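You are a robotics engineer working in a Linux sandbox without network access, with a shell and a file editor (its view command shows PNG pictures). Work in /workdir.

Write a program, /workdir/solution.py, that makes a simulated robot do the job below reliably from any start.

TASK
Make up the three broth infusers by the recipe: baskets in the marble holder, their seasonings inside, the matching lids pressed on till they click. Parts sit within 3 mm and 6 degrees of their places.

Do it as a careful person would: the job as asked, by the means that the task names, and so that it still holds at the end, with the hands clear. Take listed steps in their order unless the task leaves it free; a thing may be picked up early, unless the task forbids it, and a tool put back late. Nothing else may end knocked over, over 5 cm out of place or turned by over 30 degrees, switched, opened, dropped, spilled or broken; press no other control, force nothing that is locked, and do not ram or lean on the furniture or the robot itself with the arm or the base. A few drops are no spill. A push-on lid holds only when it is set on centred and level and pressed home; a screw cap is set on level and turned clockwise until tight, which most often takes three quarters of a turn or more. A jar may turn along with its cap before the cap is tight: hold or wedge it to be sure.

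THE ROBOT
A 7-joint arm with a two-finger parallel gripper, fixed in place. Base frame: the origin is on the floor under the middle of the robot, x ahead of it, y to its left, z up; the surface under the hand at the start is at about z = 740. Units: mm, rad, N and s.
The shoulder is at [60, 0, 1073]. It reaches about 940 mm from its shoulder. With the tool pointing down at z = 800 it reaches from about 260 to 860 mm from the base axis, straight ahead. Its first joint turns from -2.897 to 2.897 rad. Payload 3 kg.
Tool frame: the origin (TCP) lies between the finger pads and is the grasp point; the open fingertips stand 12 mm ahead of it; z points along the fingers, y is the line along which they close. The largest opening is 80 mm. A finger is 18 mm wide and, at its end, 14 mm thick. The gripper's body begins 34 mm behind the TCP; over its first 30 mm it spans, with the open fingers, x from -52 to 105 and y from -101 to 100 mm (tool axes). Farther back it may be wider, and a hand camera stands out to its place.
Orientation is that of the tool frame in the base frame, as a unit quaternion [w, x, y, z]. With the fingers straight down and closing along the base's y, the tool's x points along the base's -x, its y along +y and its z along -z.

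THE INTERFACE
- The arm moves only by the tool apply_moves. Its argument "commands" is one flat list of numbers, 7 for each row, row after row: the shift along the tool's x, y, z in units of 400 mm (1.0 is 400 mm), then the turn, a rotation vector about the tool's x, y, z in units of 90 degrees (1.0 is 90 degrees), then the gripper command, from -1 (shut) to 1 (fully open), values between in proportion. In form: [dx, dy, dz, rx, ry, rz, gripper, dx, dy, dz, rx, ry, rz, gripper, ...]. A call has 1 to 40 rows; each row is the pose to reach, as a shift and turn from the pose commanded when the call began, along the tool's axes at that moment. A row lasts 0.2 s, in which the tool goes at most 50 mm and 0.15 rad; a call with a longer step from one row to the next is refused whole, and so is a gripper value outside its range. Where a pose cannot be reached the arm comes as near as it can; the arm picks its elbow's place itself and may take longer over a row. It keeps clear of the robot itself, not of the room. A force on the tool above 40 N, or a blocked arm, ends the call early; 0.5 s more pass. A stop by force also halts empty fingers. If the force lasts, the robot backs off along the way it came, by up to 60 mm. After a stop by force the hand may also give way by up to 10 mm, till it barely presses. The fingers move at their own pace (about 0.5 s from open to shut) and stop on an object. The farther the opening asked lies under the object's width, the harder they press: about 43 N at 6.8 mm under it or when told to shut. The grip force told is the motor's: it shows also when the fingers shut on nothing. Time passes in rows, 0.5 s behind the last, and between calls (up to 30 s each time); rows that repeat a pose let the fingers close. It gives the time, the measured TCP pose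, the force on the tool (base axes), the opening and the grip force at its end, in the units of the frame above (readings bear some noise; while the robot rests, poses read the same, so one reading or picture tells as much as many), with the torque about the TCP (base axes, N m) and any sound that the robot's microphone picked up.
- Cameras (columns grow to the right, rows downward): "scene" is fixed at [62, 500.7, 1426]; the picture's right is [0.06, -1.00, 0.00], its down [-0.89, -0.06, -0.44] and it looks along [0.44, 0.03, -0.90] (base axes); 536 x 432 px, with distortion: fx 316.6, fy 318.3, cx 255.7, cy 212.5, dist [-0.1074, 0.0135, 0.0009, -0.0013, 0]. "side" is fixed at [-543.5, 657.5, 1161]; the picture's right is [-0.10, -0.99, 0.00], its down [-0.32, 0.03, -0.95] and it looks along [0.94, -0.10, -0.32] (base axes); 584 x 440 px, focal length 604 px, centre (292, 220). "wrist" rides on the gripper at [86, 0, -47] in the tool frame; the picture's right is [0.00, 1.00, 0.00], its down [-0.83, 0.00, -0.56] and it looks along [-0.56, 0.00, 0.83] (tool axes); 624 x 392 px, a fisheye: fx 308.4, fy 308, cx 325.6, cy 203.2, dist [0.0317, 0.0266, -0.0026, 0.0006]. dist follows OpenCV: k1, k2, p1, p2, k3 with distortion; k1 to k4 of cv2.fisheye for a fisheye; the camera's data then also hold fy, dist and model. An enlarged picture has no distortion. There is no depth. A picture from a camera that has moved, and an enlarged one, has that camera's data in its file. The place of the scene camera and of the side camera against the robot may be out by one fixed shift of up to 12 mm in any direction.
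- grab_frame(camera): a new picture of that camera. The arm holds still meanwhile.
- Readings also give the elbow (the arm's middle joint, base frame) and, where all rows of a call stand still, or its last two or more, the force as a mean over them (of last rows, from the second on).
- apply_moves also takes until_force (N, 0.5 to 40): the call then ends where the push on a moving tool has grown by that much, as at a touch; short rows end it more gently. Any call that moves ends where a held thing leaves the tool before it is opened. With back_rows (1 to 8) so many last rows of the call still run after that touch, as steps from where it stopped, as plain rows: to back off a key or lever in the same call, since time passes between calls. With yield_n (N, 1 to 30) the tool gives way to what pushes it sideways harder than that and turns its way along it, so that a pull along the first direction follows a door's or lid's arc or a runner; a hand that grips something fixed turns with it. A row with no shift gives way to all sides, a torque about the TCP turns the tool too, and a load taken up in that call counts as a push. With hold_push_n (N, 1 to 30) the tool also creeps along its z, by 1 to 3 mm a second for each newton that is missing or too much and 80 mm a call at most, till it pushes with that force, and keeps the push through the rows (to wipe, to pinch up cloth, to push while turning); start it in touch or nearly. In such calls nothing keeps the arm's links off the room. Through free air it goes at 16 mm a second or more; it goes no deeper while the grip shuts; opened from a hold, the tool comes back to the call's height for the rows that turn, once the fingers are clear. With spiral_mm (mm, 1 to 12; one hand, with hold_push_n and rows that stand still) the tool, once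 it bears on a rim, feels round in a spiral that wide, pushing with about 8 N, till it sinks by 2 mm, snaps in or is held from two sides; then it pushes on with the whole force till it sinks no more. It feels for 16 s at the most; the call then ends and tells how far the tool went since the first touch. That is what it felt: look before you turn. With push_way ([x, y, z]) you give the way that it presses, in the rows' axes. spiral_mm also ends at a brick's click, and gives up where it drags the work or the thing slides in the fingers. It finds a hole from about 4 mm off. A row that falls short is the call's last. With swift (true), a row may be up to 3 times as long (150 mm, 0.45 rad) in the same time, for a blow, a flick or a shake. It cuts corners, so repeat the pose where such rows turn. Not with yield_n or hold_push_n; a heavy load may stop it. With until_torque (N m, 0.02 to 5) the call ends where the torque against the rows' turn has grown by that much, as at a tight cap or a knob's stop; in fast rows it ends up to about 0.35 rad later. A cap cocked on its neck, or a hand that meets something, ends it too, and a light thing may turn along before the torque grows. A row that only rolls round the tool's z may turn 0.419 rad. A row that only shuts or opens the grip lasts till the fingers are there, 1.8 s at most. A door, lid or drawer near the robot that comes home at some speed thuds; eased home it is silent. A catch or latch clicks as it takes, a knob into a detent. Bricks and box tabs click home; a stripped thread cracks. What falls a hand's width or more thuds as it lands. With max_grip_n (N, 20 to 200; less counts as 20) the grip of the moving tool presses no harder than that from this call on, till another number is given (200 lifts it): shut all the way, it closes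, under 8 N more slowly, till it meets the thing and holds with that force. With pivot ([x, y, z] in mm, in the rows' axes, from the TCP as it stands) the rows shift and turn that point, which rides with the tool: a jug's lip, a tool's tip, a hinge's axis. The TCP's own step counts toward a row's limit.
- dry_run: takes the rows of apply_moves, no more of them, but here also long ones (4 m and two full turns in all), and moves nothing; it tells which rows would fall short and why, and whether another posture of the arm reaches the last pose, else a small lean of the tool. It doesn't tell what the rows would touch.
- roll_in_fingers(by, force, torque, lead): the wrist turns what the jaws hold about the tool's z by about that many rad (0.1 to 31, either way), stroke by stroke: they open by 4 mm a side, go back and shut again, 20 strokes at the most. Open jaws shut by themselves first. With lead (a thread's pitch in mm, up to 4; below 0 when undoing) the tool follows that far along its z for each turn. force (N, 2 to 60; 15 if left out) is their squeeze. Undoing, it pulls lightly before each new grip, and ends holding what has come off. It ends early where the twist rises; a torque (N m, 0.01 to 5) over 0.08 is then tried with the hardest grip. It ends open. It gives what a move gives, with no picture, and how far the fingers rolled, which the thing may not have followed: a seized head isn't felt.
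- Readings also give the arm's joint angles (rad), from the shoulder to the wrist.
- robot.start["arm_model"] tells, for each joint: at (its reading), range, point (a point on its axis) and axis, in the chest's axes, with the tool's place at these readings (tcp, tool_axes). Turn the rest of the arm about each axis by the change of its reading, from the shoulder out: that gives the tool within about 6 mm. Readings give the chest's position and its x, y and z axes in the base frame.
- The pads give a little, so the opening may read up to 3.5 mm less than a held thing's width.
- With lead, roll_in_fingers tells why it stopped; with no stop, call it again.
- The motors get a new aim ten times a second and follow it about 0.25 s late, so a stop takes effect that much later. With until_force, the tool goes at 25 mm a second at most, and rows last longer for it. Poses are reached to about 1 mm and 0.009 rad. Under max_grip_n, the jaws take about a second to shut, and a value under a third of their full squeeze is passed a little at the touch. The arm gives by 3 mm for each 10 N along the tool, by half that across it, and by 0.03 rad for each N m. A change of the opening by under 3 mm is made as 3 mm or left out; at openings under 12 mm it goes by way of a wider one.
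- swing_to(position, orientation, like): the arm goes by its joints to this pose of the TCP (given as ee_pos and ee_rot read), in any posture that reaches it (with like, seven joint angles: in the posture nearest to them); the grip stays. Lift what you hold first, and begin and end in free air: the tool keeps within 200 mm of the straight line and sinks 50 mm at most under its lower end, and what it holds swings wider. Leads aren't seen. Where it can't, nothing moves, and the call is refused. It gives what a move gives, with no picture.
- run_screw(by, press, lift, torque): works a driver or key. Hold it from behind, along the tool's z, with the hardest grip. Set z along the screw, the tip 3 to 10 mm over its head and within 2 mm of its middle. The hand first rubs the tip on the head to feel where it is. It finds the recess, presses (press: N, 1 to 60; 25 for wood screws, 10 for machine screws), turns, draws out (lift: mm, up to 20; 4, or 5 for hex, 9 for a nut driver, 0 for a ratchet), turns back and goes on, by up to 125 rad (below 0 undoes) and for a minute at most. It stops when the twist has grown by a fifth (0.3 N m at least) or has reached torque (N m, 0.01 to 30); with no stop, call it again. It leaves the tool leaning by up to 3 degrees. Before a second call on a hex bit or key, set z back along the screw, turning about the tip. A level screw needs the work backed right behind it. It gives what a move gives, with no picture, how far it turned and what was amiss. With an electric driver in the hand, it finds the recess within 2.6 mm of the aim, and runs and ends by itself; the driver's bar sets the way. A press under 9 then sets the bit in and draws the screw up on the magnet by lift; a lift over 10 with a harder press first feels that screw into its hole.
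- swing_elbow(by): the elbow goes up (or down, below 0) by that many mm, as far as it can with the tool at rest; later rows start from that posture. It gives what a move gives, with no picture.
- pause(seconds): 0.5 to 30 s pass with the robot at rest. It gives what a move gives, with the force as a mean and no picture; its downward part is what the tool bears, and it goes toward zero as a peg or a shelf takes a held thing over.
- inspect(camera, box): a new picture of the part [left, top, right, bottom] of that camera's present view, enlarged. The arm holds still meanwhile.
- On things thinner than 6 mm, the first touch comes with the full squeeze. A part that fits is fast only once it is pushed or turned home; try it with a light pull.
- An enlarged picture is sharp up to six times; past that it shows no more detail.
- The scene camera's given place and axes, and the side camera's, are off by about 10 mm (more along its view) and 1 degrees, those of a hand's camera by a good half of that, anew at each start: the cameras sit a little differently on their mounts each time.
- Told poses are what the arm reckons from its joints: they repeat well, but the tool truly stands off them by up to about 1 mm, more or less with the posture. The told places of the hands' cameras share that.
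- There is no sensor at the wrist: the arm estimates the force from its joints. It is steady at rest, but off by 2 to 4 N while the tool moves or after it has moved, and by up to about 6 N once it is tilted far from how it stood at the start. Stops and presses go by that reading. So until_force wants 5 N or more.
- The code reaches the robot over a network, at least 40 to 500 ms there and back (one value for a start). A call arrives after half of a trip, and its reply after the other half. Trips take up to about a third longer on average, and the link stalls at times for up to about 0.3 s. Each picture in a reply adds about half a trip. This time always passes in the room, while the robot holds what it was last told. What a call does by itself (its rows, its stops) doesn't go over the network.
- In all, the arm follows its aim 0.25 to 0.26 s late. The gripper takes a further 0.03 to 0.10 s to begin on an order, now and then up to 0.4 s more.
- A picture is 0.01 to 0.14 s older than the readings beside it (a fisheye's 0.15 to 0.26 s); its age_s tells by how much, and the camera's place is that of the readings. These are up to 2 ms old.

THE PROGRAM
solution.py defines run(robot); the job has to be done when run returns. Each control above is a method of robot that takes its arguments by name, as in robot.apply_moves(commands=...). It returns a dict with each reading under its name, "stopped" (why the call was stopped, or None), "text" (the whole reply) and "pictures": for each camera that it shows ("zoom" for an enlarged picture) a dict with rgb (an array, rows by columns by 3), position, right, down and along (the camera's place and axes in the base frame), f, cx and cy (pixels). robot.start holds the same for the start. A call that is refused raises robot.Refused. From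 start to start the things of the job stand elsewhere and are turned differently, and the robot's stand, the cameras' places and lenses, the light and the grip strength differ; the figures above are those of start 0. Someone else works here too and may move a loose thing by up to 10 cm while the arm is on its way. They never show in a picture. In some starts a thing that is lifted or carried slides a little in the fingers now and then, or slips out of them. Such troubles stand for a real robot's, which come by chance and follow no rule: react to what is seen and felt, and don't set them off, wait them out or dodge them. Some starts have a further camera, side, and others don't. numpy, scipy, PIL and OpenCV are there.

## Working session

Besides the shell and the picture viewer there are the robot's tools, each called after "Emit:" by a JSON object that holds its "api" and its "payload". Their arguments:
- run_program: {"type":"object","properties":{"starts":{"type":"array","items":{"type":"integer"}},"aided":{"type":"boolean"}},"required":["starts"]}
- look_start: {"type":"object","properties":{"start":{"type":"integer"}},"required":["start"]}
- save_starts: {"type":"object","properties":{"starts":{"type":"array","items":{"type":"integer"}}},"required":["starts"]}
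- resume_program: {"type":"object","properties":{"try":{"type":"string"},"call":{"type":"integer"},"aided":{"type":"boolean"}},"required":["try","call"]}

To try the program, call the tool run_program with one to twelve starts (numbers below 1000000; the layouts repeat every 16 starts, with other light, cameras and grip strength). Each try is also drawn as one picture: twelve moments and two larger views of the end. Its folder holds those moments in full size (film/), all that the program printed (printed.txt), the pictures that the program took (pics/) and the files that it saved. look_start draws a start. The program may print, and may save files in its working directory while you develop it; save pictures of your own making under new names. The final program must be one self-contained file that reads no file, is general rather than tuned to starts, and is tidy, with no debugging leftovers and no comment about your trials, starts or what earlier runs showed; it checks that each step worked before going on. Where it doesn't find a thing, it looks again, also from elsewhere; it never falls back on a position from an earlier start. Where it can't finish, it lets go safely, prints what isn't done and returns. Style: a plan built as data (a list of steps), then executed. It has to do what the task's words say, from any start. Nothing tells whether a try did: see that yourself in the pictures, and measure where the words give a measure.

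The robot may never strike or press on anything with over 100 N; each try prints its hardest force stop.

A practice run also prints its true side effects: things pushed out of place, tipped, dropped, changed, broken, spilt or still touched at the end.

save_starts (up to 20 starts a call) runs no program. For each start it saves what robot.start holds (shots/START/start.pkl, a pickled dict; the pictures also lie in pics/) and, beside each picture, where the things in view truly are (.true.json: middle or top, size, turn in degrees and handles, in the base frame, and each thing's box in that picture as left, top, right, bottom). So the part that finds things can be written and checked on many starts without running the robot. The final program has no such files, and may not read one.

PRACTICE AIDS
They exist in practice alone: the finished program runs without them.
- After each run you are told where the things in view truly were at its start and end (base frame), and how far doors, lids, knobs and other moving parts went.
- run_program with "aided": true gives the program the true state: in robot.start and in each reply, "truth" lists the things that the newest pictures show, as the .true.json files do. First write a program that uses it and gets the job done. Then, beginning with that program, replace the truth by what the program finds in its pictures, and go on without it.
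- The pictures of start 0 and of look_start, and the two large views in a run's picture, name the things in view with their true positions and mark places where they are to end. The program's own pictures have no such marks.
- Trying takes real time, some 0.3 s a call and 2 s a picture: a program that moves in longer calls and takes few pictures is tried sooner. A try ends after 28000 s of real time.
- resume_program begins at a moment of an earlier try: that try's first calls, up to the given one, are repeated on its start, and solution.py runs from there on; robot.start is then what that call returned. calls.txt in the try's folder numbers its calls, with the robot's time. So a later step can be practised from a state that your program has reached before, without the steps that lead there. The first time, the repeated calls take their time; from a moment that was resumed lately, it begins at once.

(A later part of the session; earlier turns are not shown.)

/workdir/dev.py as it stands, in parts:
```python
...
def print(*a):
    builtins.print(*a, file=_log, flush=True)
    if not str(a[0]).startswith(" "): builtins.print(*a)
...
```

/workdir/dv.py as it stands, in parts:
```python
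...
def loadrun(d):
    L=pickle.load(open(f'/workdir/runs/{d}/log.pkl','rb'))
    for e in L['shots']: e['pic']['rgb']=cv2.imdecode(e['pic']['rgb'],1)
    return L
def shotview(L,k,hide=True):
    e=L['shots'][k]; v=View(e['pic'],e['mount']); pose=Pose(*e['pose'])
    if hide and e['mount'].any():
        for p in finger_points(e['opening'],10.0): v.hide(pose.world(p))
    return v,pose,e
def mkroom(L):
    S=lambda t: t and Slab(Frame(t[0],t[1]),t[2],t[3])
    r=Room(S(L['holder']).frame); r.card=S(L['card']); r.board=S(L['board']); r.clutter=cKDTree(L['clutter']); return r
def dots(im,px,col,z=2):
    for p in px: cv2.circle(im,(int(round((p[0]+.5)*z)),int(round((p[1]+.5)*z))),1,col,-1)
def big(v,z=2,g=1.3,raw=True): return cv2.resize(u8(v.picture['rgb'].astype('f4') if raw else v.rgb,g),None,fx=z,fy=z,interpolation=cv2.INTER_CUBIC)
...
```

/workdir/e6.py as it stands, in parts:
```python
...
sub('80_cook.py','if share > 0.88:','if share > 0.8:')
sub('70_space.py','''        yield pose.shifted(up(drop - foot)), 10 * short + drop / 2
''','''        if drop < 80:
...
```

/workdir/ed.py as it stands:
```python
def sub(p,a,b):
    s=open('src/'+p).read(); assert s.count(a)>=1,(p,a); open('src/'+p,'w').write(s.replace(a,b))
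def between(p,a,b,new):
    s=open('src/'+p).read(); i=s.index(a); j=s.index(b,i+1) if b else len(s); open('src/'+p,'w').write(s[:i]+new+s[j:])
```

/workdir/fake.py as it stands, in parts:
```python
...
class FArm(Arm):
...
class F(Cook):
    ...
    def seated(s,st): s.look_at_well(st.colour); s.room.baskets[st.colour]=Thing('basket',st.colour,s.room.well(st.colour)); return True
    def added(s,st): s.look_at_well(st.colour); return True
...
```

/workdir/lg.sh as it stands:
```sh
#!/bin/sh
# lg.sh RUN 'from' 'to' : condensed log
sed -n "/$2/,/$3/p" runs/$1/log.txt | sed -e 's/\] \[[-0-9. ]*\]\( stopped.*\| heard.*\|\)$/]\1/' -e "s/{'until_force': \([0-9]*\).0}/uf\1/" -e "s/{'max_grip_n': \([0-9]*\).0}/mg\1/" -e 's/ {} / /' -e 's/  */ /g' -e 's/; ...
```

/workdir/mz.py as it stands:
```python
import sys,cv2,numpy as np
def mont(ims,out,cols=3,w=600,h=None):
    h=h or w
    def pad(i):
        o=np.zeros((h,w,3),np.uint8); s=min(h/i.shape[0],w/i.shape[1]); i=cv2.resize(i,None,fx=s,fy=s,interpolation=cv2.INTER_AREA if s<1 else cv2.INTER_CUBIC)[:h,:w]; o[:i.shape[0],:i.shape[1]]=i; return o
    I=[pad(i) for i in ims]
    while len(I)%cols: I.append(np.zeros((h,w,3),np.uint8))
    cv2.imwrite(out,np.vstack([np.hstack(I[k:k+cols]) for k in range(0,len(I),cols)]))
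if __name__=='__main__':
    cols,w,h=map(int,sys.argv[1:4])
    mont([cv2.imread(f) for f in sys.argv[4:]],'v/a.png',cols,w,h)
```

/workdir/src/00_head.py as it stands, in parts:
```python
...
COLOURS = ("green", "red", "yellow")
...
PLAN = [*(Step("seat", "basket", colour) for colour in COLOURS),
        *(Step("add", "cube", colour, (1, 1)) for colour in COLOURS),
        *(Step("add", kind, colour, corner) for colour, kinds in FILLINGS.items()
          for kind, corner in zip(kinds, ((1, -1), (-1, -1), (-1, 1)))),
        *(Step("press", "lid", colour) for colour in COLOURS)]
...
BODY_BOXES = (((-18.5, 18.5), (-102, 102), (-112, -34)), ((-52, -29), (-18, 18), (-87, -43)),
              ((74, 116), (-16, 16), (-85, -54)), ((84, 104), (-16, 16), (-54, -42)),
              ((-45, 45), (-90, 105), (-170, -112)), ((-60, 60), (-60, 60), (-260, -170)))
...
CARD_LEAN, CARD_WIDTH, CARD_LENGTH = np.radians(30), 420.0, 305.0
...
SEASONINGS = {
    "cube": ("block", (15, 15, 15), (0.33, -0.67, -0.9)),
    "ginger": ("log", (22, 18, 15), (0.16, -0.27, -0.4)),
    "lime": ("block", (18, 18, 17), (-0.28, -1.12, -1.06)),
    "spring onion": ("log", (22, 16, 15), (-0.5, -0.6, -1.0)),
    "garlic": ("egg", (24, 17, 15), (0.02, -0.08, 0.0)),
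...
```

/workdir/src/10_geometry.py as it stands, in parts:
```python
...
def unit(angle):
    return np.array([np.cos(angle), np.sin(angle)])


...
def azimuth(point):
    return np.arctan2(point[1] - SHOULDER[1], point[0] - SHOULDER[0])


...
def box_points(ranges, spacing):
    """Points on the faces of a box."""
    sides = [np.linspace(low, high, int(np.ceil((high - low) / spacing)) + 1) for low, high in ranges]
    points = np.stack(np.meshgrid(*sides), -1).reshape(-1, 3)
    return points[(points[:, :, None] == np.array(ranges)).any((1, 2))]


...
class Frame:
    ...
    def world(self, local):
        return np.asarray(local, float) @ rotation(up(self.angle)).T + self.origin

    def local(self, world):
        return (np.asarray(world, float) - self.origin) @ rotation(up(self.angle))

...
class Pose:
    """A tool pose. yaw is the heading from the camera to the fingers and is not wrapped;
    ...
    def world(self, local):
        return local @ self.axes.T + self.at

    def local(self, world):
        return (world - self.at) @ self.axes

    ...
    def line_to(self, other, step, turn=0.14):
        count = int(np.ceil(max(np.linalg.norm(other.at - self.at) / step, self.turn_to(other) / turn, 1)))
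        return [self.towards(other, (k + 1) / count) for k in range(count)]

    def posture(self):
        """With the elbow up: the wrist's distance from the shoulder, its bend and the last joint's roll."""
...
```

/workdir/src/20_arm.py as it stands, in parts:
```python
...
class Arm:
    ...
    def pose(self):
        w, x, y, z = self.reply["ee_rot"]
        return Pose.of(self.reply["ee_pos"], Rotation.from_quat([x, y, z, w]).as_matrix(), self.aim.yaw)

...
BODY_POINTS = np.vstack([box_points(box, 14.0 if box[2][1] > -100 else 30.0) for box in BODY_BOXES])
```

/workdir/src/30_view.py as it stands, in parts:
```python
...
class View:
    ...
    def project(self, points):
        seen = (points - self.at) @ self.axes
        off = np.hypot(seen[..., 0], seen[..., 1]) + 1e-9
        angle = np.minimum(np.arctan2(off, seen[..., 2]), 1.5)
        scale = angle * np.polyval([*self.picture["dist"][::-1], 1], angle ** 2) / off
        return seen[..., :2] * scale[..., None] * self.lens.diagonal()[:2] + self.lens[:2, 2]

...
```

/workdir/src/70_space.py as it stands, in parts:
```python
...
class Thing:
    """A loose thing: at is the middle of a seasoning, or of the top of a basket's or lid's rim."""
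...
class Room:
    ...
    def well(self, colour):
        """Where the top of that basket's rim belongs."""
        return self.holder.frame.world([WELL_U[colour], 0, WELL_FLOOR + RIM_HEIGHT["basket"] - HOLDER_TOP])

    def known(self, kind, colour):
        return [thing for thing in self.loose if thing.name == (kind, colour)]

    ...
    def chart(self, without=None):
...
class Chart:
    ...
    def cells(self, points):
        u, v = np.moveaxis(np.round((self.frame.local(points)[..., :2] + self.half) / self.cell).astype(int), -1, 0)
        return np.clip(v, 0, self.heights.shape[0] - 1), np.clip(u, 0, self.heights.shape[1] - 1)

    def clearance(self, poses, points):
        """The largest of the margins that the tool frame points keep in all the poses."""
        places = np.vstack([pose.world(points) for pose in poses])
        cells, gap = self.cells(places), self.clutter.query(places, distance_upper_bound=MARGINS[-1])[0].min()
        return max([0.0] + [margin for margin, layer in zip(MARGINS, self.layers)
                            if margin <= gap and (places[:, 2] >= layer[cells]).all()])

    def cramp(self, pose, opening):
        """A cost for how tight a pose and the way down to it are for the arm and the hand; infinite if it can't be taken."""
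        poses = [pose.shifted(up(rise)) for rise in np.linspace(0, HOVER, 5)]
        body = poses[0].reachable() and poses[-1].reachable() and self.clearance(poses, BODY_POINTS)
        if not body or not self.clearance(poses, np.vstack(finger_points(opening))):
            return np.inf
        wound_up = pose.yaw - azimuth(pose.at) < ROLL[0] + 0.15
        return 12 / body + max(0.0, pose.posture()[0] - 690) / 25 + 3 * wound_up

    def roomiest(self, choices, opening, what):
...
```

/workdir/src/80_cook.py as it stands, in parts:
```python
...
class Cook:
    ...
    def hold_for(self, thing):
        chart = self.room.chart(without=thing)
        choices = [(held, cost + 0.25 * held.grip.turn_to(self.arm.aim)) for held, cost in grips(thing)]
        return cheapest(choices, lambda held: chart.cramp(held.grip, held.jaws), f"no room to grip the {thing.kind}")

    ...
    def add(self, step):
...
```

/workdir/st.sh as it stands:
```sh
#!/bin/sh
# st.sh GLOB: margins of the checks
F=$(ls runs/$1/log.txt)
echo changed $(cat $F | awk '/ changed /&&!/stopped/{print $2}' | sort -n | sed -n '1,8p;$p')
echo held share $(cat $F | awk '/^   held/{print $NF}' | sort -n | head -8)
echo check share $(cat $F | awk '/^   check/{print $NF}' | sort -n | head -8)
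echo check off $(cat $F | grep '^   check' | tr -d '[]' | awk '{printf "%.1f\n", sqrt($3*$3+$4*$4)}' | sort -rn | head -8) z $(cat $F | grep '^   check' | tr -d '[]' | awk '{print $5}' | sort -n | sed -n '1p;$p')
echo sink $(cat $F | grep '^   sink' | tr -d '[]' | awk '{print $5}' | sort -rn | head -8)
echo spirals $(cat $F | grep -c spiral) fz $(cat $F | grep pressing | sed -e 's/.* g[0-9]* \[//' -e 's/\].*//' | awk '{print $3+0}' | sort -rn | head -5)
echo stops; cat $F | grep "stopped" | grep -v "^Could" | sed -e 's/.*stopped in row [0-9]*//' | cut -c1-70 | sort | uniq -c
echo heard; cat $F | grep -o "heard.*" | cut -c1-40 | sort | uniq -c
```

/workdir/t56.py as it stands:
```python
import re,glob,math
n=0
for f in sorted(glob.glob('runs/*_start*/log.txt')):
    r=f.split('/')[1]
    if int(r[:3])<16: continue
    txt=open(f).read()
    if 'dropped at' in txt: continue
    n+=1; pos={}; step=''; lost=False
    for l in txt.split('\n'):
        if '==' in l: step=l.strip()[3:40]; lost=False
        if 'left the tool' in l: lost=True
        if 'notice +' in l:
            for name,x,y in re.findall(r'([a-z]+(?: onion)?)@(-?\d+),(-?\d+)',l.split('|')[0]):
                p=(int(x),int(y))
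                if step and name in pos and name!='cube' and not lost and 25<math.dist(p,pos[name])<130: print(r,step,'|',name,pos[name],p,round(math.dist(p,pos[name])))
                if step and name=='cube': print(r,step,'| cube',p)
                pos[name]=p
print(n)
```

Emit:
{"api": "run_program", "payload": {"starts": [40,41,42,43,44,45,46,47,62,63]}}

```text
start 40: the program ran to its end; ended at 622 s after 281 calls; force stops 0; side effects: none; picture: runs/065_start40/film.png
truly, at the start (base frame, mm): yellow infuser basket middle [584.0, 434.0, 767.0], turned -51.0 degrees; bouillon cube middle [212.0, 840.0, 759.0], turned -59.0 degrees; ginger chunk middle [217.0, 756.0, 760.0], turned -46.0 degrees; lime chunk middle [223.0, 671.0, 761.0], turned -33.0 degrees; spring onion chunk middle [93.0, 705.0, 760.0], turned -20.0 degrees; red infuser basket middle [695.0, 565.0, 767.0], turned -41.0 degrees; bouillon cube middle [257.0, 800.0, 759.0], turned -57.0 degrees; small peeled clove middle [133.0, 750.0, 760.0], turned -44.0 degrees; lemongrass chunk middle [183.0, 626.0, 759.0], turned -31.0 degrees; red cherry pepper middle [262.0, 716.0, 760.0], turned -18.0 degrees; green infuser basket middle [369.0, 379.0, 767.0], turned -49.0 degrees; bouillon cube middle [302.0, 761.0, 759.0], turned -55.0 degrees; carrot chunk middle [178.0, 710.0, 759.0], turned -42.0 degrees; mushroom cap middle [138.0, 665.0, 760.0], turned -29.0 degrees; small shallot middle [172.0, 795.0, 760.0], turned -66.0 degrees; yellow infuser lid middle [756.0, 434.0, 755.0], turned -14.0 degrees
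truly, at the end (base frame, mm): yellow infuser basket middle [371.0, 656.0, 777.0], turned -51.0 degrees; bouillon cube middle [383.0, 655.0, 761.0], turned -107.0 degrees; ginger chunk middle [371.0, 672.0, 776.0], turned 38.0 degrees; lime chunk middle [367.0, 669.0, 759.0], turned 9.0 degrees; spring onion chunk middle [365.0, 640.0, 764.0], turned -47.0 degrees; red infuser basket middle [436.0, 591.0, 777.0], turned -72.0 degrees; bouillon cube middle [447.0, 591.0, 761.0], turned -54.0 degrees; small peeled clove middle [417.0, 593.0, 776.0], turned -122.0 degrees; lemongrass chunk middle [431.0, 603.0, 766.0], turned 23.0 degrees; red cherry pepper middle [421.0, 583.0, 762.0], turned 156.0 degrees; green infuser basket middle [501.0, 527.0, 777.0], turned -48.0 degrees; bouillon cube middle [512.0, 527.0, 761.0], turned -69.0 degrees; carrot chunk middle [504.0, 543.0, 764.0], turned -4.0 degrees; mushroom cap middle [493.0, 511.0, 764.0], turned -3.0 degrees; small shallot middle [490.0, 527.0, 762.0], turned -40.0 degrees; yellow infuser lid middle [371.0, 656.0, 813.0], turned -15.0 degrees

start 41: the program ran to its end; ended at 556 s after 288 calls; force stops 0; side effects: none; picture: runs/065_start41/film.png
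truly, at the start (base frame, mm): yellow infuser basket middle [580.0, 448.0, 767.0], turned -51.0 degrees; bouillon cube middle [204.0, 835.0, 759.0], turned -64.0 degrees; ginger chunk middle [203.0, 750.0, 760.0], turned -51.0 degrees; lime chunk middle [202.0, 665.0, 761.0], turned -38.0 degrees; spring onion chunk middle [75.0, 709.0, 760.0], turned -25.0 degrees; red infuser basket middle [623.0, 592.0, 767.0], turned -17.0 degrees; bouillon cube middle [246.0, 792.0, 759.0], turned -62.0 degrees; small peeled clove middle [118.0, 751.0, 760.0], turned -49.0 degrees; lemongrass chunk middle [159.0, 623.0, 759.0], turned -36.0 degrees; red cherry pepper middle [245.0, 707.0, 760.0], turned -23.0 degrees; green infuser basket middle [447.0, 313.0, 767.0], turned -10.0 degrees; bouillon cube middle [288.0, 749.0, 759.0], turned -60.0 degrees; carrot chunk middle [160.0, 708.0, 759.0], turned -47.0 degrees; mushroom cap middle [117.0, 666.0, 760.0], turned -34.0 degrees; small shallot middle [161.0, 793.0, 760.0], turned -71.0 degrees; yellow infuser lid middle [714.0, 466.0, 755.0], turned -74.0 degrees
truly, at the end (base frame, mm): yellow infuser basket middle [371.0, 657.0, 777.0], turned -80.0 degrees; bouillon cube middle [387.0, 658.0, 761.0], turned -165.0 degrees; ginger chunk middle [381.0, 644.0, 775.0], turned -153.0 degrees; lime chunk middle [368.0, 671.0, 760.0], turned -25.0 degrees; spring onion chunk middle [362.0, 641.0, 764.0], turned -73.0 degrees; red infuser basket middle [436.0, 592.0, 777.0], turned -11.0 degrees; bouillon cube middle [448.0, 591.0, 761.0], turned -46.0 degrees; small peeled clove middle [443.0, 606.0, 764.0], turned -100.0 degrees; lemongrass chunk middle [422.0, 601.0, 762.0], turned 58.0 degrees; red cherry pepper middle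 [437.0, 576.0, 764.0], turned 37.0 degrees; green infuser basket middle [501.0, 527.0, 777.0], turned -10.0 degrees; bouillon cube middle [511.0, 527.0, 761.0], turned -59.0 degrees; carrot chunk middle [498.0, 543.0, 764.0], turned 9.0 degrees; mushroom cap middle [504.0, 510.0, 764.0], turned 170.0 degrees; small shallot middle [485.0, 522.0, 761.0], turned -38.0 degrees; yellow infuser lid middle [371.0, 657.0, 813.0], turned -74.0 degrees

start 42: the program ran to its end; ended at 537 s after 295 calls; force stops 0; side effects: none; picture: runs/065_start42/film.png
truly, at the start (base frame, mm): yellow infuser basket middle [581.0, 457.0, 767.0], turned -50.0 degrees; bouillon cube middle [182.0, 838.0, 759.0], turned -59.0 degrees; ginger chunk middle [187.0, 753.0, 760.0], turned -46.0 degrees; lime chunk middle [192.0, 668.0, 761.0], turned -33.0 degrees; spring onion chunk middle [63.0, 702.0, 760.0], turned -20.0 degrees; red infuser basket middle [668.0, 590.0, 767.0], turned -25.0 degrees; bouillon cube middle [227.0, 798.0, 759.0], turned -57.0 degrees; small peeled clove middle [102.0, 747.0, 760.0], turned -44.0 degrees; lemongrass chunk middle [153.0, 623.0, 759.0], turned -31.0 degrees; red cherry pepper middle [232.0, 713.0, 760.0], turned -18.0 degrees; green infuser basket middle [406.0, 433.0, 767.0], turned -16.0 degrees; bouillon cube middle [272.0, 758.0, 759.0], turned -55.0 degrees; carrot chunk middle [147.0, 708.0, 759.0], turned -42.0 degrees; mushroom cap middle [108.0, 663.0, 760.0], turned -29.0 degrees; small shallot middle [142.0, 793.0, 760.0], turned -66.0 degrees; yellow infuser lid middle [712.0, 432.0, 755.0], turned -57.0 degrees
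truly, at the end (base frame, mm): yellow infuser basket middle [371.0, 656.0, 777.0], turned -50.0 degrees; bouillon cube middle [381.0, 656.0, 761.0], turned -159.0 degrees; ginger chunk middle [370.0, 673.0, 763.0], turned 123.0 degrees; lime chunk middle [356.0, 660.0, 763.0], turned -151.0 degrees; spring onion chunk middle [361.0, 641.0, 764.0], turned -72.0 degrees; red infuser basket middle [435.0, 592.0, 777.0], turned -24.0 degrees; bouillon cube middle [447.0, 591.0, 761.0], turned -41.0 degrees; small peeled clove middle [435.0, 600.0, 773.0], turned -128.0 degrees; lemongrass chunk middle [422.0, 602.0, 762.0], turned 53.0 degrees; red cherry pepper middle [429.0, 574.0, 764.0], turned -58.0 degrees; green infuser basket middle [501.0, 527.0, 777.0], turned -15.0 degrees; bouillon cube middle [515.0, 524.0, 761.0], turned -61.0 degrees; carrot chunk middle [506.0, 540.0, 766.0], turned -81.0 degrees; mushroom cap middle [502.0, 508.0, 764.0], turned -165.0 degrees; small shallot middle [491.0, 535.0, 762.0], turned -55.0 degrees; yellow infuser lid middle [371.0, 656.0, 813.0], turned -57.0 degrees
Could not press the lid of the red infuser: stopped in row 4: the held thing left the tool; the commanded pose is now the measured one.

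start 43: the program ran to its end; ended at 557 s after 293 calls; force stops 0; side effects: none; picture: runs/065_start43/film.png
truly, at the start (base frame, mm): yellow infuser basket middle [575.0, 439.0, 767.0], turned -27.0 degrees; bouillon cube middle [130.0, 827.0, 759.0], turned -46.0 degrees; ginger chunk middle [155.0, 746.0, 760.0], turned -33.0 degrees; lime chunk middle [180.0, 665.0, 761.0], turned -20.0 degrees; spring onion chunk middle [45.0, 668.0, 760.0], turned -7.0 degrees; red infuser basket middle [673.0, 613.0, 767.0], turned -27.0 degrees; bouillon cube middle [183.0, 799.0, 759.0], turned -44.0 degrees; small peeled clove middle [74.0, 721.0, 760.0], turned -31.0 degrees; lemongrass chunk middle [151.0, 612.0, 759.0], turned -18.0 degrees; red cherry pepper middle [208.0, 718.0, 760.0], turned -5.0 degrees; green infuser basket middle [430.0, 389.0, 767.0], turned -28.0 degrees; bouillon cube middle [236.0, 770.0, 759.0], turned -42.0 degrees; carrot chunk middle [127.0, 693.0, 759.0], turned -29.0 degrees; mushroom cap middle [98.0, 640.0, 760.0], turned -16.0 degrees; small shallot middle [102.0, 774.0, 760.0], turned -53.0 degrees; yellow infuser lid middle [749.0, 475.0, 755.0], turned -29.0 degrees
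truly, at the end (base frame, mm): yellow infuser basket middle [371.0, 656.0, 777.0], turned -11.0 degrees; bouillon cube middle [384.0, 656.0, 761.0], turned -55.0 degrees; ginger chunk middle [385.0, 656.0, 777.0], turned -122.0 degrees; lime chunk middle [368.0, 669.0, 759.0], turned -30.0 degrees; spring onion chunk middle [365.0, 639.0, 764.0], turned -65.0 degrees; red infuser basket middle [435.0, 592.0, 777.0], turned -132.0 degrees; bouillon cube middle [444.0, 589.0, 761.0], turned -26.0 degrees; small peeled clove middle [434.0, 600.0, 775.0], turned -134.0 degrees; lemongrass chunk middle [422.0, 601.0, 762.0], turned 56.0 degrees; red cherry pepper middle [438.0, 574.0, 764.0], turned -7.0 degrees; green infuser basket middle [501.0, 527.0, 777.0], turned -27.0 degrees; bouillon cube middle [515.0, 530.0, 761.0], turned -42.0 degrees; carrot chunk middle [501.0, 540.0, 764.0], turned -137.0 degrees; mushroom cap middle [484.0, 527.0, 766.0], turned -22.0 degrees; small shallot middle [508.0, 510.0, 763.0], turned -149.0 degrees; yellow infuser lid middle [371.0, 656.0, 813.0], turned -29.0 degrees

start 44: the program ran to its end; ended at 541 s after 281 calls; force stops 0; side effects: none; picture: runs/065_start44/film.png
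truly, at the start (base frame, mm): yellow infuser basket middle [566.0, 451.0, 767.0], turned -43.0 degrees; bouillon cube middle [163.0, 839.0, 759.0], turned -59.0 degrees; ginger chunk middle [170.0, 755.0, 760.0], turned -46.0 degrees; lime chunk middle [176.0, 670.0, 761.0], turned -33.0 degrees; spring onion chunk middle [46.0, 703.0, 760.0], turned -20.0 degrees; red infuser basket middle [703.0, 563.0, 767.0], turned -51.0 degrees; bouillon cube middle [209.0, 800.0, 759.0], turned -57.0 degrees; small peeled clove middle [85.0, 748.0, 760.0], turned -44.0 degrees; lemongrass chunk middle [137.0, 624.0, 759.0], turned -31.0 degrees; red cherry pepper middle [215.0, 715.0, 760.0], turned -18.0 degrees; green infuser basket middle [458.0, 362.0, 767.0], turned -62.0 degrees; bouillon cube middle [254.0, 761.0, 759.0], turned -55.0 degrees; carrot chunk middle [130.0, 709.0, 759.0], turned -42.0 degrees; mushroom cap middle [91.0, 663.0, 760.0], turned -29.0 degrees; small shallot middle [124.0, 793.0, 760.0], turned -66.0 degrees; yellow infuser lid middle [763.0, 468.0, 755.0], turned -12.0 degrees
truly, at the end (base frame, mm): yellow infuser basket middle [370.0, 657.0, 777.0], turned -43.0 degrees; bouillon cube middle [383.0, 656.0, 761.0], turned -127.0 degrees; ginger chunk middle [374.0, 673.0, 763.0], turned 153.0 degrees; lime chunk middle [364.0, 659.0, 763.0], turned -33.0 degrees; spring onion chunk middle [368.0, 639.0, 764.0], turned -32.0 degrees; red infuser basket middle [436.0, 592.0, 777.0], turned -81.0 degrees; bouillon cube middle [449.0, 590.0, 761.0], turned -52.0 degrees; small peeled clove middle [441.0, 604.0, 763.0], turned 71.0 degrees; lemongrass chunk middle [421.0, 599.0, 762.0], turned 63.0 degrees; red cherry pepper middle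 [435.0, 580.0, 764.0], turned 34.0 degrees; green infuser basket middle [501.0, 527.0, 777.0], turned -63.0 degrees; bouillon cube middle [513.0, 528.0, 761.0], turned -51.0 degrees; carrot chunk middle [504.0, 541.0, 773.0], turned -74.0 degrees; mushroom cap middle [488.0, 538.0, 764.0], turned 81.0 degrees; small shallot middle [500.0, 511.0, 762.0], turned -146.0 degrees; yellow infuser lid middle [370.0, 657.0, 813.0], turned -11.0 degrees

start 45: the program ran to its end; ended at 534 s after 288 calls; force stops 0; side effects: none; picture: runs/065_start45/film.png
truly, at the start (base frame, mm): yellow infuser basket middle [568.0, 440.0, 767.0], turned -42.0 degrees; bouillon cube middle [226.0, 854.0, 759.0], turned -78.0 degrees; ginger chunk middle [205.0, 772.0, 760.0], turned -65.0 degrees; lime chunk middle [183.0, 690.0, 761.0], turned -52.0 degrees; spring onion chunk middle [71.0, 763.0, 760.0], turned -39.0 degrees; red infuser basket middle [637.0, 488.0, 767.0], turned -52.0 degrees; bouillon cube middle [256.0, 802.0, 759.0], turned -76.0 degrees; small peeled clove middle [123.0, 793.0, 760.0], turned -63.0 degrees; lemongrass chunk middle [131.0, 659.0, 759.0], turned -50.0 degrees; red cherry pepper middle [235.0, 720.0, 760.0], turned -37.0 degrees; green infuser basket middle [527.0, 373.0, 767.0], turned -44.0 degrees; bouillon cube middle [287.0, 750.0, 759.0], turned -74.0 degrees; carrot chunk middle [153.0, 741.0, 759.0], turned -61.0 degrees; mushroom cap middle [101.0, 711.0, 760.0], turned -48.0 degrees; small shallot middle [174.0, 823.0, 760.0], turned -85.0 degrees; yellow infuser lid middle [741.0, 555.0, 755.0], turned -65.0 degrees
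truly, at the end (base frame, mm): yellow infuser basket middle [371.0, 657.0, 777.0], turned -42.0 degrees; bouillon cube middle [384.0, 659.0, 761.0], turned -148.0 degrees; ginger chunk middle [375.0, 674.0, 763.0], turned 156.0 degrees; lime chunk middle [363.0, 661.0, 763.0], turned -27.0 degrees; spring onion chunk middle [362.0, 641.0, 764.0], turned -56.0 degrees; red infuser basket middle [436.0, 592.0, 777.0], turned -51.0 degrees; bouillon cube middle [449.0, 589.0, 761.0], turned -44.0 degrees; small peeled clove middle [439.0, 600.0, 763.0], turned -112.0 degrees; lemongrass chunk middle [421.0, 597.0, 761.0], turned -112.0 degrees; red cherry pepper middle [433.0, 580.0, 764.0], turned 49.0 degrees; green infuser basket middle [501.0, 527.0, 777.0], turned -44.0 degrees; bouillon cube middle [513.0, 527.0, 761.0], turned -64.0 degrees; carrot chunk middle [498.0, 542.0, 764.0], turned -152.0 degrees; mushroom cap middle [501.0, 513.0, 764.0], turned 106.0 degrees; small shallot middle [483.0, 527.0, 761.0], turned -108.0 degrees; yellow infuser lid middle [371.0, 657.0, 813.0], turned -151.0 degrees

start 46: the program ran to its end; ended at 688 s after 346 calls; force stops 0; side effects: none; picture: runs/065_start46/film.png
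truly, at the start (base frame, mm): yellow infuser basket middle [728.0, -88.0, 767.0], turned -110.0 degrees; bouillon cube middle [769.0, 481.0, 759.0], turned -111.0 degrees; ginger chunk middle [706.0, 424.0, 760.0], turned -98.0 degrees; lime chunk middle [643.0, 367.0, 761.0], turned -85.0 degrees; spring onion chunk middle [589.0, 490.0, 760.0], turned -72.0 degrees; red infuser basket middle [814.0, -97.0, 767.0], turned -87.0 degrees; bouillon cube middle [766.0, 421.0, 759.0], turned -109.0 degrees; small peeled clove middle [649.0, 487.0, 760.0], turned -96.0 degrees; lemongrass chunk middle [583.0, 371.0, 759.0], turned -83.0 degrees; red cherry pepper middle [702.0, 364.0, 760.0], turned -70.0 degrees; green infuser basket middle [526.0, -6.0, 767.0], turned -100.0 degrees; bouillon cube middle [762.0, 361.0, 759.0], turned -107.0 degrees; carrot chunk middle [646.0, 427.0, 759.0], turned -94.0 degrees; mushroom cap middle [586.0, 431.0, 760.0], turned -81.0 degrees; small shallot middle [709.0, 484.0, 760.0], turned -118.0 degrees; yellow infuser lid middle [905.0, -110.0, 755.0], turned -82.0 degrees
truly, at the end (base frame, mm): yellow infuser basket middle [725.0, 202.0, 777.0], turned -107.0 degrees; bouillon cube middle [732.0, 195.0, 761.0], turned -74.0 degrees; ginger chunk middle [738.0, 215.0, 763.0], turned 127.0 degrees; lime chunk middle [721.0, 210.0, 763.0], turned -82.0 degrees; spring onion chunk middle [716.0, 188.0, 767.0], turned -43.0 degrees; red infuser basket middle [726.0, 110.0, 777.0], turned -81.0 degrees; bouillon cube middle [734.0, 103.0, 761.0], turned -111.0 degrees; small peeled clove middle [717.0, 97.0, 761.0], turned 104.0 degrees; lemongrass chunk middle [739.0, 123.0, 765.0], turned -48.0 degrees; red cherry pepper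 middle [712.0, 118.0, 762.0], turned 111.0 degrees; green infuser basket middle [726.0, 18.0, 777.0], turned -102.0 degrees; bouillon cube middle [735.0, 9.0, 761.0], turned -111.0 degrees; carrot chunk middle [735.0, 29.0, 764.0], turned 161.0 degrees; mushroom cap middle [713.0, 9.0, 764.0], turned 20.0 degrees; small shallot middle [717.0, 31.0, 762.0], turned 74.0 degrees; yellow infuser lid middle [725.0, 202.0, 813.0], turned -126.0 degrees
Could not seat the basket of the green infuser: stopped in row 4: the held thing left the tool; the commanded pose is now the measured one.
Could not seat the basket of the red infuser: stopped in row 4: the held thing left the tool; the commanded pose is now the measured one.
Could not add the cube of the yellow infuser: stopped in row 10: the force on the tool changed by as much as was asked; the commanded pose now lies on the row's line, as far along as the tool got.
Could not press the lid of the red infuser: stopped in row 4: the held thing left the tool; the commanded pose is now the measured one.
Could not press the lid of the yellow infuser: stopped in row 1: the held thing left the tool; the commanded pose is now the measured one.

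start 47: the program ran to its end; ended at 555 s after 286 calls; force stops 0; side effects: none; picture: runs/065_start47/film.png
truly, at the start (base frame, mm): yellow infuser basket middle [716.0, -92.0, 767.0], turned -78.0 degrees; bouillon cube middle [785.0, 449.0, 759.0], turned -103.0 degrees; ginger chunk middle [730.0, 385.0, 760.0], turned -90.0 degrees; lime chunk middle [675.0, 320.0, 761.0], turned -77.0 degrees; spring onion chunk middle [606.0, 435.0, 760.0], turned -64.0 degrees; red infuser basket middle [864.0, -63.0, 767.0], turned -117.0 degrees; bouillon cube middle [790.0, 389.0, 759.0], turned -101.0 degrees; small peeled clove middle [665.0, 439.0, 760.0], turned -88.0 degrees; lemongrass chunk middle [615.0, 315.0, 759.0], turned -75.0 degrees; red cherry pepper middle [735.0, 325.0, 760.0], turned -62.0 degrees; green infuser basket middle [556.0, -85.0, 767.0], turned -96.0 degrees; bouillon cube middle [795.0, 330.0, 759.0], turned -99.0 degrees; carrot chunk middle [670.0, 380.0, 759.0], turned -86.0 degrees; mushroom cap middle [611.0, 375.0, 760.0], turned -73.0 degrees; small shallot middle [725.0, 444.0, 760.0], turned -110.0 degrees; yellow infuser lid middle [843.0, -212.0, 755.0], turned -67.0 degrees
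truly, at the end (base frame, mm): yellow infuser basket middle [726.0, 202.0, 777.0], turned -77.0 degrees; bouillon cube middle [732.0, 187.0, 761.0], turned -138.0 degrees; ginger chunk middle [743.0, 209.0, 763.0], turned 84.0 degrees; lime chunk middle [715.0, 192.0, 763.0], turned -54.0 degrees; spring onion chunk middle [716.0, 215.0, 762.0], turned 41.0 degrees; red infuser basket middle [727.0, 110.0, 777.0], turned -130.0 degrees; bouillon cube middle [731.0, 103.0, 761.0], turned -98.0 degrees; small peeled clove middle [742.0, 118.0, 765.0], turned 153.0 degrees; lemongrass chunk middle [722.0, 124.0, 762.0], turned 6.0 degrees; red cherry pepper middle [714.0, 105.0, 764.0], turned 7.0 degrees; green infuser basket middle [727.0, 18.0, 777.0], turned -96.0 degrees; bouillon cube middle [735.0, 12.0, 761.0], turned -89.0 degrees; carrot chunk middle [735.0, 30.0, 764.0], turned 11.0 degrees; mushroom cap middle [715.0, 27.0, 762.0], turned -72.0 degrees; small shallot middle [714.0, 5.0, 762.0], turned 147.0 degrees; yellow infuser lid middle [726.0, 202.0, 813.0], turned -67.0 degrees

start 62: the program ran to its end; ended at 550 s after 290 calls; force stops 0; side effects: none; picture: runs/065_start62/film.png
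truly, at the start (base frame, mm): yellow infuser basket middle [728.0, -88.0, 767.0], turned -110.0 degrees; bouillon cube middle [769.0, 481.0, 759.0], turned -111.0 degrees; ginger chunk middle [706.0, 424.0, 760.0], turned -98.0 degrees; lime chunk middle [643.0, 367.0, 761.0], turned -85.0 degrees; spring onion chunk middle [589.0, 490.0, 760.0], turned -72.0 degrees; red infuser basket middle [814.0, -97.0, 767.0], turned -87.0 degrees; bouillon cube middle [766.0, 421.0, 759.0], turned -109.0 degrees; small peeled clove middle [649.0, 487.0, 760.0], turned -96.0 degrees; lemongrass chunk middle [583.0, 371.0, 759.0], turned -83.0 degrees; red cherry pepper middle [702.0, 364.0, 760.0], turned -70.0 degrees; green infuser basket middle [526.0, -6.0, 767.0], turned -100.0 degrees; bouillon cube middle [762.0, 361.0, 759.0], turned -107.0 degrees; carrot chunk middle [646.0, 427.0, 759.0], turned -94.0 degrees; mushroom cap middle [586.0, 431.0, 760.0], turned -81.0 degrees; small shallot middle [709.0, 484.0, 760.0], turned -118.0 degrees; yellow infuser lid middle [905.0, -110.0, 755.0], turned -82.0 degrees
truly, at the end (base frame, mm): yellow infuser basket middle [727.0, 202.0, 777.0], turned -110.0 degrees; bouillon cube middle [735.0, 194.0, 761.0], turned -76.0 degrees; ginger chunk middle [720.0, 218.0, 770.0], turned -157.0 degrees; lime chunk middle [733.0, 213.0, 759.0], turned 28.0 degrees; spring onion chunk middle [710.0, 195.0, 764.0], turned -75.0 degrees; red infuser basket middle [727.0, 110.0, 777.0], turned -87.0 degrees; bouillon cube middle [740.0, 106.0, 761.0], turned -122.0 degrees; small peeled clove middle [725.0, 128.0, 772.0], turned -156.0 degrees; lemongrass chunk middle [721.0, 117.0, 761.0], turned -10.0 degrees; red cherry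 pepper middle [712.0, 101.0, 763.0], turned -96.0 degrees; green infuser basket middle [727.0, 18.0, 777.0], turned -102.0 degrees; bouillon cube middle [732.0, 11.0, 761.0], turned -98.0 degrees; carrot chunk middle [738.0, 28.0, 764.0], turned -11.0 degrees; mushroom cap middle [712.0, 9.0, 763.0], turned 12.0 degrees; small shallot middle [720.0, 31.0, 762.0], turned -87.0 degrees; yellow infuser lid middle [727.0, 202.0, 813.0], turned 30.0 degrees

start 63: the program ran to its end; ended at 571 s after 280 calls; force stops 0; side effects: none; picture: runs/065_start63/film.png
truly, at the start (base frame, mm): yellow infuser basket middle [716.0, -92.0, 767.0], turned -78.0 degrees; bouillon cube middle [785.0, 449.0, 759.0], turned -103.0 degrees; ginger chunk middle [730.0, 385.0, 760.0], turned -90.0 degrees; lime chunk middle [675.0, 320.0, 761.0], turned -77.0 degrees; spring onion chunk middle [606.0, 435.0, 760.0], turned -64.0 degrees; red infuser basket middle [864.0, -63.0, 767.0], turned -117.0 degrees; bouillon cube middle [790.0, 389.0, 759.0], turned -101.0 degrees; small peeled clove middle [665.0, 439.0, 760.0], turned -88.0 degrees; lemongrass chunk middle [615.0, 315.0, 759.0], turned -75.0 degrees; red cherry pepper middle [735.0, 325.0, 760.0], turned -62.0 degrees; green infuser basket middle [556.0, -85.0, 767.0], turned -96.0 degrees; bouillon cube middle [795.0, 330.0, 759.0], turned -99.0 degrees; carrot chunk middle [670.0, 380.0, 759.0], turned -86.0 degrees; mushroom cap middle [611.0, 375.0, 760.0], turned -73.0 degrees; small shallot middle [725.0, 444.0, 760.0], turned -110.0 degrees; yellow infuser lid middle [843.0, -212.0, 755.0], turned -67.0 degrees
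truly, at the end (base frame, mm): yellow infuser basket middle [726.0, 203.0, 777.0], turned -77.0 degrees; bouillon cube middle [734.0, 191.0, 761.0], turned -159.0 degrees; ginger chunk middle [740.0, 208.0, 771.0], turned -5.0 degrees; lime chunk middle [731.0, 215.0, 759.0], turned 30.0 degrees; spring onion chunk middle [710.0, 197.0, 764.0], turned -87.0 degrees; red infuser basket middle [727.0, 110.0, 777.0], turned -132.0 degrees; bouillon cube middle [735.0, 100.0, 761.0], turned -99.0 degrees; small peeled clove middle [743.0, 115.0, 763.0], turned 26.0 degrees; lemongrass chunk middle [725.0, 127.0, 761.0], turned 5.0 degrees; red cherry pepper middle [708.0, 108.0, 764.0], turned 167.0 degrees; green infuser basket middle [727.0, 18.0, 777.0], turned -97.0 degrees; bouillon cube middle [731.0, 11.0, 761.0], turned -99.0 degrees; carrot chunk middle [736.0, 23.0, 777.0], turned -96.0 degrees; mushroom cap middle [740.0, 27.0, 762.0], turned -70.0 degrees; small shallot middle [710.0, 25.0, 762.0], turned -102.0 degrees; yellow infuser lid middle [726.0, 203.0, 813.0], turned -67.0 degrees
```

```bash
cd /workdir; ./lg.sh 065_start46 'add the cube of the yellow infuser cpu' 'add the spring' 32; ./st.sh '065_*'; python t56.py | tail -5
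```

```text
 == add the cube of the yellow infuser cpu 32
 119 t251 12 j32 [766.7 481.6 813.6] err [-1. 0.5 -0.4] y2.48 l0.50 o32.3 g0 [-1. 1. 2.]
 120 look 31
 notice + | - | = cube@769,479,760/1.4 | x
 121 t253 4 j32 [767.7 479.7 814.2] err [0.2 0.2 0.2] y2.43 l0.50 o32.3 g0 [-1. 0. 2.]
 122 t256 12 {'until_force': 8.0, 'max_grip_n': 20.0} j32 [768.1 479.5 779.6] err [ 0.6 0. 10.6] y2.43 l0.50 o32.3 g0 [ 0. -1. 3.] stopped in row 10: 
Could not add the cube of the yellow infuser: stopped in row 10: the force on the tool changed by as much as was asked
 123 t258 5 j32 [767. 479.4 839.2] err [-1.1 -0.1 -0.8] y2.43 l0.50 o32.3 g0 [-1. -1. 1.]
 124 t260 8 j80 [ 721.3 486.7 1024.8] err [0. 0. 0.2] y2.39 l0.55 o80.0 g0 [ 0. -0. 1.]
 125 look 32
 notice + cube@770,479,760/2.4 | - garlic@650,486,760/1.1 carrot@647,426,760/2.9 | = ginger@707,422,760/1.7 lime@642,365,760/2.2 spring onion@590,491,
 126 t266 17 j32 [741.9 482.5 935.9] err [-0.1 -0.2 0.6] y0.36 l0.42 o31.9 g0 [ 1. -0. 1.]
 127 t270 17 j32 [762.8 479.1 845.5] err [ 0. 0.4 -0.3] y-1.66 l0.52 o31.9 g0 [-0. 2. 1.]
 128 t272 9 j32 [771. 477.3 813.6] err [ 0.9 -0. -0.6] y-2.38 l0.60 o31.9 g0 [1. 0. 3.]
 129 look 33
 notice + | - | = cube@769,479,760/1.2 shallot@708,484,760/1.2 | x
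 130 t275 4 j32 [768. 477.4 814.9] err [-0.8 -0.1 0.7] y-2.43 l0.60 o31.9 g0 [ 0. -0. 1.]
 131 t278 12 {'until_force': 8.0, 'max_grip_n': 20.0} j32 [768.7 477.7 768.9] err [-0.1 0.2 -0.3] y-2.44 l0.60 o31.9 g0 [1. 0. 2.]
 132 t280 1 j0 [768.8 477.7 769.1] err [0.1 0. 0.2] y-2.44 l0.60 o13.7 g18 [1. 1. 2.]
 133 t281 4 j0 [768.2 477.4 813.4] err [-0.6 -0.1 -0.8] y-2.43 l0.60 o13.7 g18 [0. 0. 1.]
 134 t285 17 j0 [734.3 191.7 839.7] err [ 0.6 0.1 -0.8] y-1.59 l0.61 o13.7 g18 [0. 0. 1.]
 135 t287 6 uf8 j0 [733.5 191.5 822.9] err [-0.2 -0.1 0.4] y-1.59 l0.60 o13.7 g18 [1. 0. 1.]
 136 t289 2 j27 [733.4 191.5 822.9] err [-0.1 0. 0. ] y-1.59 l0.60 o26.6 g0 [1. 0. 1.]
 137 t290 3 j27 [733.6 190.9 867.2] err [ 0.2 -0.6 -0.7] y-1.59 l0.60 o26.6 g0 [1. 0. 0.]
 138 t294 18 j80 [699.9 208. 874. ] err [-0.3 0.7 -0.1] y0.41 l0.23 o79.8 g0 [ 1. -2. 2.]
 139 t299 21 j80 [667.5 223.8 881.1] err [0.8 0. 0.2] y2.41 l0.35 o79.8 g0 [ 0. -0. 1.]
 140 look 34
 check basket [-0.4 -0.1 0.8] 0.96
 changed 568
 == add the spring onion of the yellow infuser cpu 37
changed 225 306 349 375 388 394 395 398 1141
held share 0.67 0.67 0.7 0.71 0.74 0.74 0.75 0.76
check share 0.0 0.0 0.79 0.85 0.85 0.87 0.87 0.87
check off 1.6 1.4 1.4 1.3 1.3 1.3 1.3 1.3 z -2. 2.2
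sink 14.5 2.2 2.1 2.1 1.9 1.8 1.6 1.5
spirals 15 fz 25 23 23 23 23
stops
     14 : it sank and bears again, or is held from two sides; the commanded po
     42 : the force on the tool changed by as much as was asked; the commanded
      5 : the held thing left the tool; the commanded pose is now the measured
heard
     30 heard: snap
062_start39 add the cube of the yellow infuser cp | cube (222, 827)
065_start43 press the lid of the red infuser cpu  | redlid (484, 283) (578, 258) 97
065_start46 add the cube of the yellow infuser cp | cube (770, 479)
065_start62 press the lid of the green infuser cp | greenlid (690, -186) (614, -195) 77
114
```

```bash
cd /workdir && for r in 062_start30 065_start62; do ./lg.sh $r 'add the cube of the yellow infuser cpu' 'add the spring' 8 | grep until; done; cat > t58.py <<'EOF'
from dv import *
L=loadrun('065_start46'); room=mkroom(L); ch=room.chart()
v,p,e=shotview(L,31,hide=False); q=Pose(np.array([768.1,479.5,779.6]),azimuth(np.array([768.1,479.5]))+2.43,-0.5*unit(azimuth(np.array([768.1,479.5]))+2.43))
P=q.world(BODY_POINTS); g=ch.clutter.query(P)[0]; k=g.argmin(); h=P[:,2]-ch.heights[ch.cells(P)]
print('clutter gap',g.min(),BODY_POINTS[k],P[k],'height gap',h.min(),BODY_POINTS[h.argmin()],room.card.frame.local(P[h.argmin()]), ch.clearance([q],BODY_POINTS))
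print('card origin',room.holder.frame.local(room.card.frame.origin),room.card.frame.angle)
C=room.card.frame.local(P); d=(C[:,2]*np.sin(CARD_LEAN)-C[:,1]*np.cos(CARD_LEAN)); m=(C[:,0]>-CARD_WIDTH-30); print('to card plane',d[m].min(),C[m][d[m].argmin()],BODY_POINTS[m][d[m].argmin()])
ims=[]
for k in (31,32):
    v,p,e=shotview(L,k,hide=False); im=big(v,1.25,1.4)
    if k==32: dots(im,v.project(P[P[:,2]<880]),(255,0,255),1.25); dots(im,v.project(L['clutter'][::25]),(0,255,255),1.25)
    ims.append(im)
mont(ims,'v/a.png',2,780,490)
EOF
python t58.py
```

```text
 101 t193 11 {'until_force': 8.0, 'max_grip_n': 20.0} j32 [768.9 480.6 770.1] err [ 0.7 -0.1 0.9] y-2.38 l0.60 o32.0 g0 [ 0. 0. -1.]
 99 t201 12 {'until_force': 8.0, 'max_grip_n': 20.0} j32 [768.4 478.2 768.6] err [-0.3 -0.5 -0.6] y-2.44 l0.60 o31.9 g0 [-2. 0. 2.]
clutter gap 3.591790373572155 [ -45.  -90. -112.] [685.99 579.71 856.32] height gap 40.40592215386755 [-52. -18. -43.] [-567.94  -96.68   52.35] 1.5
card origin [158.16 131.54 -30.  ] -1.4706605649029105
to card plane 86.67072621067359 [-449.8   -54.9    78.26] [ 18.5  88.4 -34. ]
```

View /workdir/v/a.png

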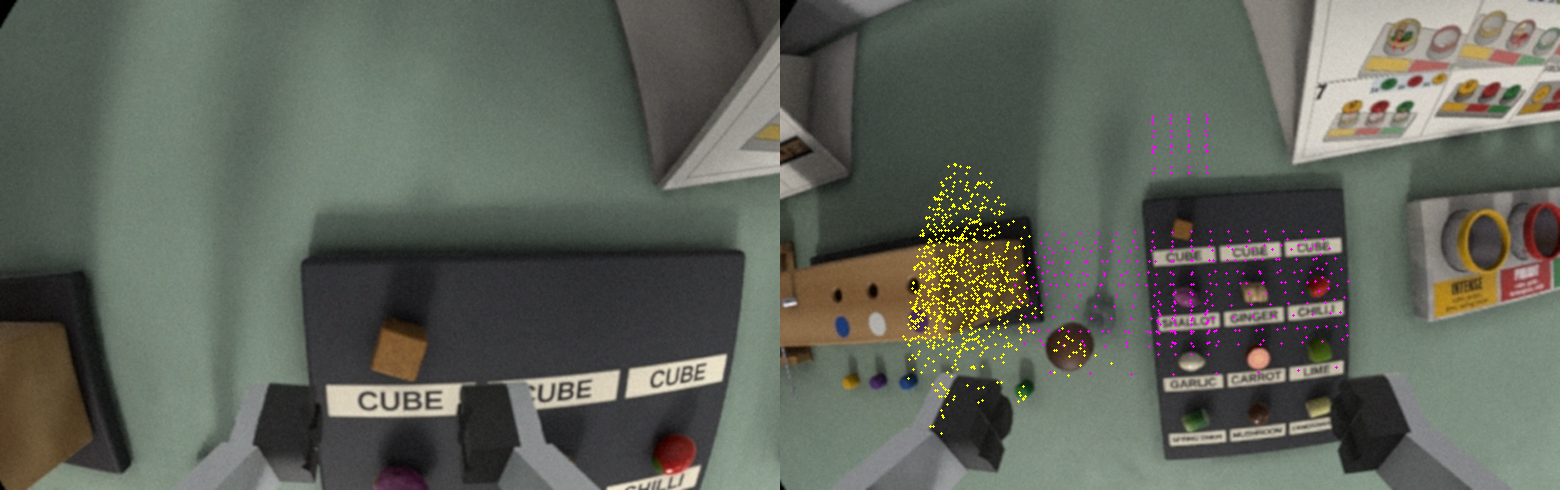

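```bash
cd /workdir && cat > t59.py <<'EOF'
from fake import *
import fake
DENSE=np.vstack([box_points(b,5.0) for b in BODY_BOXES])
_send=FArm.send
def send(s,rows,**o):
    if s.cl is not None:
        P=np.array([r.world(DENSE) for a,b in zip([s.aim,*rows],rows) for r in a.line_to(b,12.,.1)]); P=P[P[...,2]<890]
        if len(P):
            g=s.cl.query(P,distance_upper_bound=15)[0].min()
            if g<s.gap[0]: s.gap=(g,'grip' if 'max_grip_n' in o else 'way')
    return _send(s,rows,**o)
FArm.send=send
seed,n,*S=map(int,sys.argv[1:])
for s in S:
  for k in range(n):
    rng=np.random.default_rng([seed+k,s]); room=world(s,rng); c=F(room); c.arm.cl=None; out=[]
    for st in PLAN:
        if st.action=='press': break
        if st.action=='seat':
            room.loose.remove(room.known('basket',st.colour)[0]); c.seated(st); continue
        c.arm.cl=room.clutter; c.arm.gap=(99,'')
        try: c.add(st); c.added(st)
        except Trouble as t: out.append(f'!!{st.kind} {t}'); c.held=None; c.arm.w=0
        if c.arm.gap[0]<7: out.append(f"{st.kind}{st.colour[0]} {c.arm.gap[0]:.0f}{c.arm.gap[1]}")
    print(s,' | '.join(out),flush=True)
EOF
(python t59.py 0 2 0 1 2 3 4 5 6 7 > f1.txt & python t59.py 0 2 8 9 10 11 12 13 14 15 > f2.txt; wait); cat f1.txt f2.txt
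```

```text
0 
0 
1 
1 
2 
2 
3 
3 
4 
4 
5 
5 
6 
6 
7 
7 
8 
8 
9 
9 
10 
10 
11 cubey 6way
11 
12 
12 
13 
13 
14 
14 
15 
15 
```

```bash
cd /workdir && cat > t60.py <<'EOF'
from fake import *
L=loadrun('065_start46'); rng=np.random.default_rng(0); w=world(14,rng); room=mkroom(L)
room.loose=[t for t in w.loose if t.kind in SEASONINGS and (t.kind!='cube' or t.at[1]>470)]
for c in COLOURS: room.baskets[c]=Thing('basket',c,room.well(c))
c=F(room); c.arm.aim=Pose(*L['shots'][30]['pose']); th=room.known('cube','')[0]
for d in ([0,0],[1,0],[0,-1],[-1,-1],[1,-2]):
    th.at[:2]=np.array([769,480])+d; h=c.hold_for(th); g=h.grip
    print(round(g.yaw-azimuth(g.at),2),round(g.tilt,2),round(room.clutter.query(g.world(BODY_POINTS))[0].min(),1),end=' | ')
print()
EOF
python t60.py; cat > e8.py <<'EOF'
from ed import *
sub('70_space.py','''        return 12 / body + max(0.0, pose.posture()[0] - 690) / 25 + 3 * wound_up
''','''        grazing = self.clutter.query(pose.world(BODY_POINTS), distance_upper_bound=8.0)[0].min() < np.inf
        return 12 / body + max(0.0, pose.posture()[0] - 690) / 25 + 3 * wound_up + 10 * grazing
''')
EOF
python e8.py; python t60.py; rm worlds.pkl; python -c "import fake"; (python fake.py 50 1 0 0 1 2 3 4 5 6 7 > f1.txt & python fake.py 50 1 0 8 9 10 11 12 13 14 15 > f2.txt; wait); cat f1.txt f2.txt | tr '\n' ';'
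```

```text
-2.38 -0.6 60.4 | -2.38 -0.6 61.2 | -2.37 -0.6 60.7 | -2.38 -0.6 59.9 | -2.37 -0.6 62.0 | 
-2.38 -0.6 60.4 | -2.38 -0.6 61.2 | -2.37 -0.6 60.7 | -2.38 -0.6 59.9 | -2.37 -0.6 62.0 | 
0 50 top870 18s ;1 50 top869 18s ;2 50 top898 20s ;3 50 top918 19s ;4 50 top878 17s ;5 50 top878 16s ;6 50 top890 18s ;7 50 top878 18s ;8 50 top878 17s ;9 50 top878 18s ;10 50 top898 17s ;11 50 top898 24s ;12 50 top878 18s ;13 50 top930 19s ;14 50 top890 19s ;15 50 top869 19s ;
```

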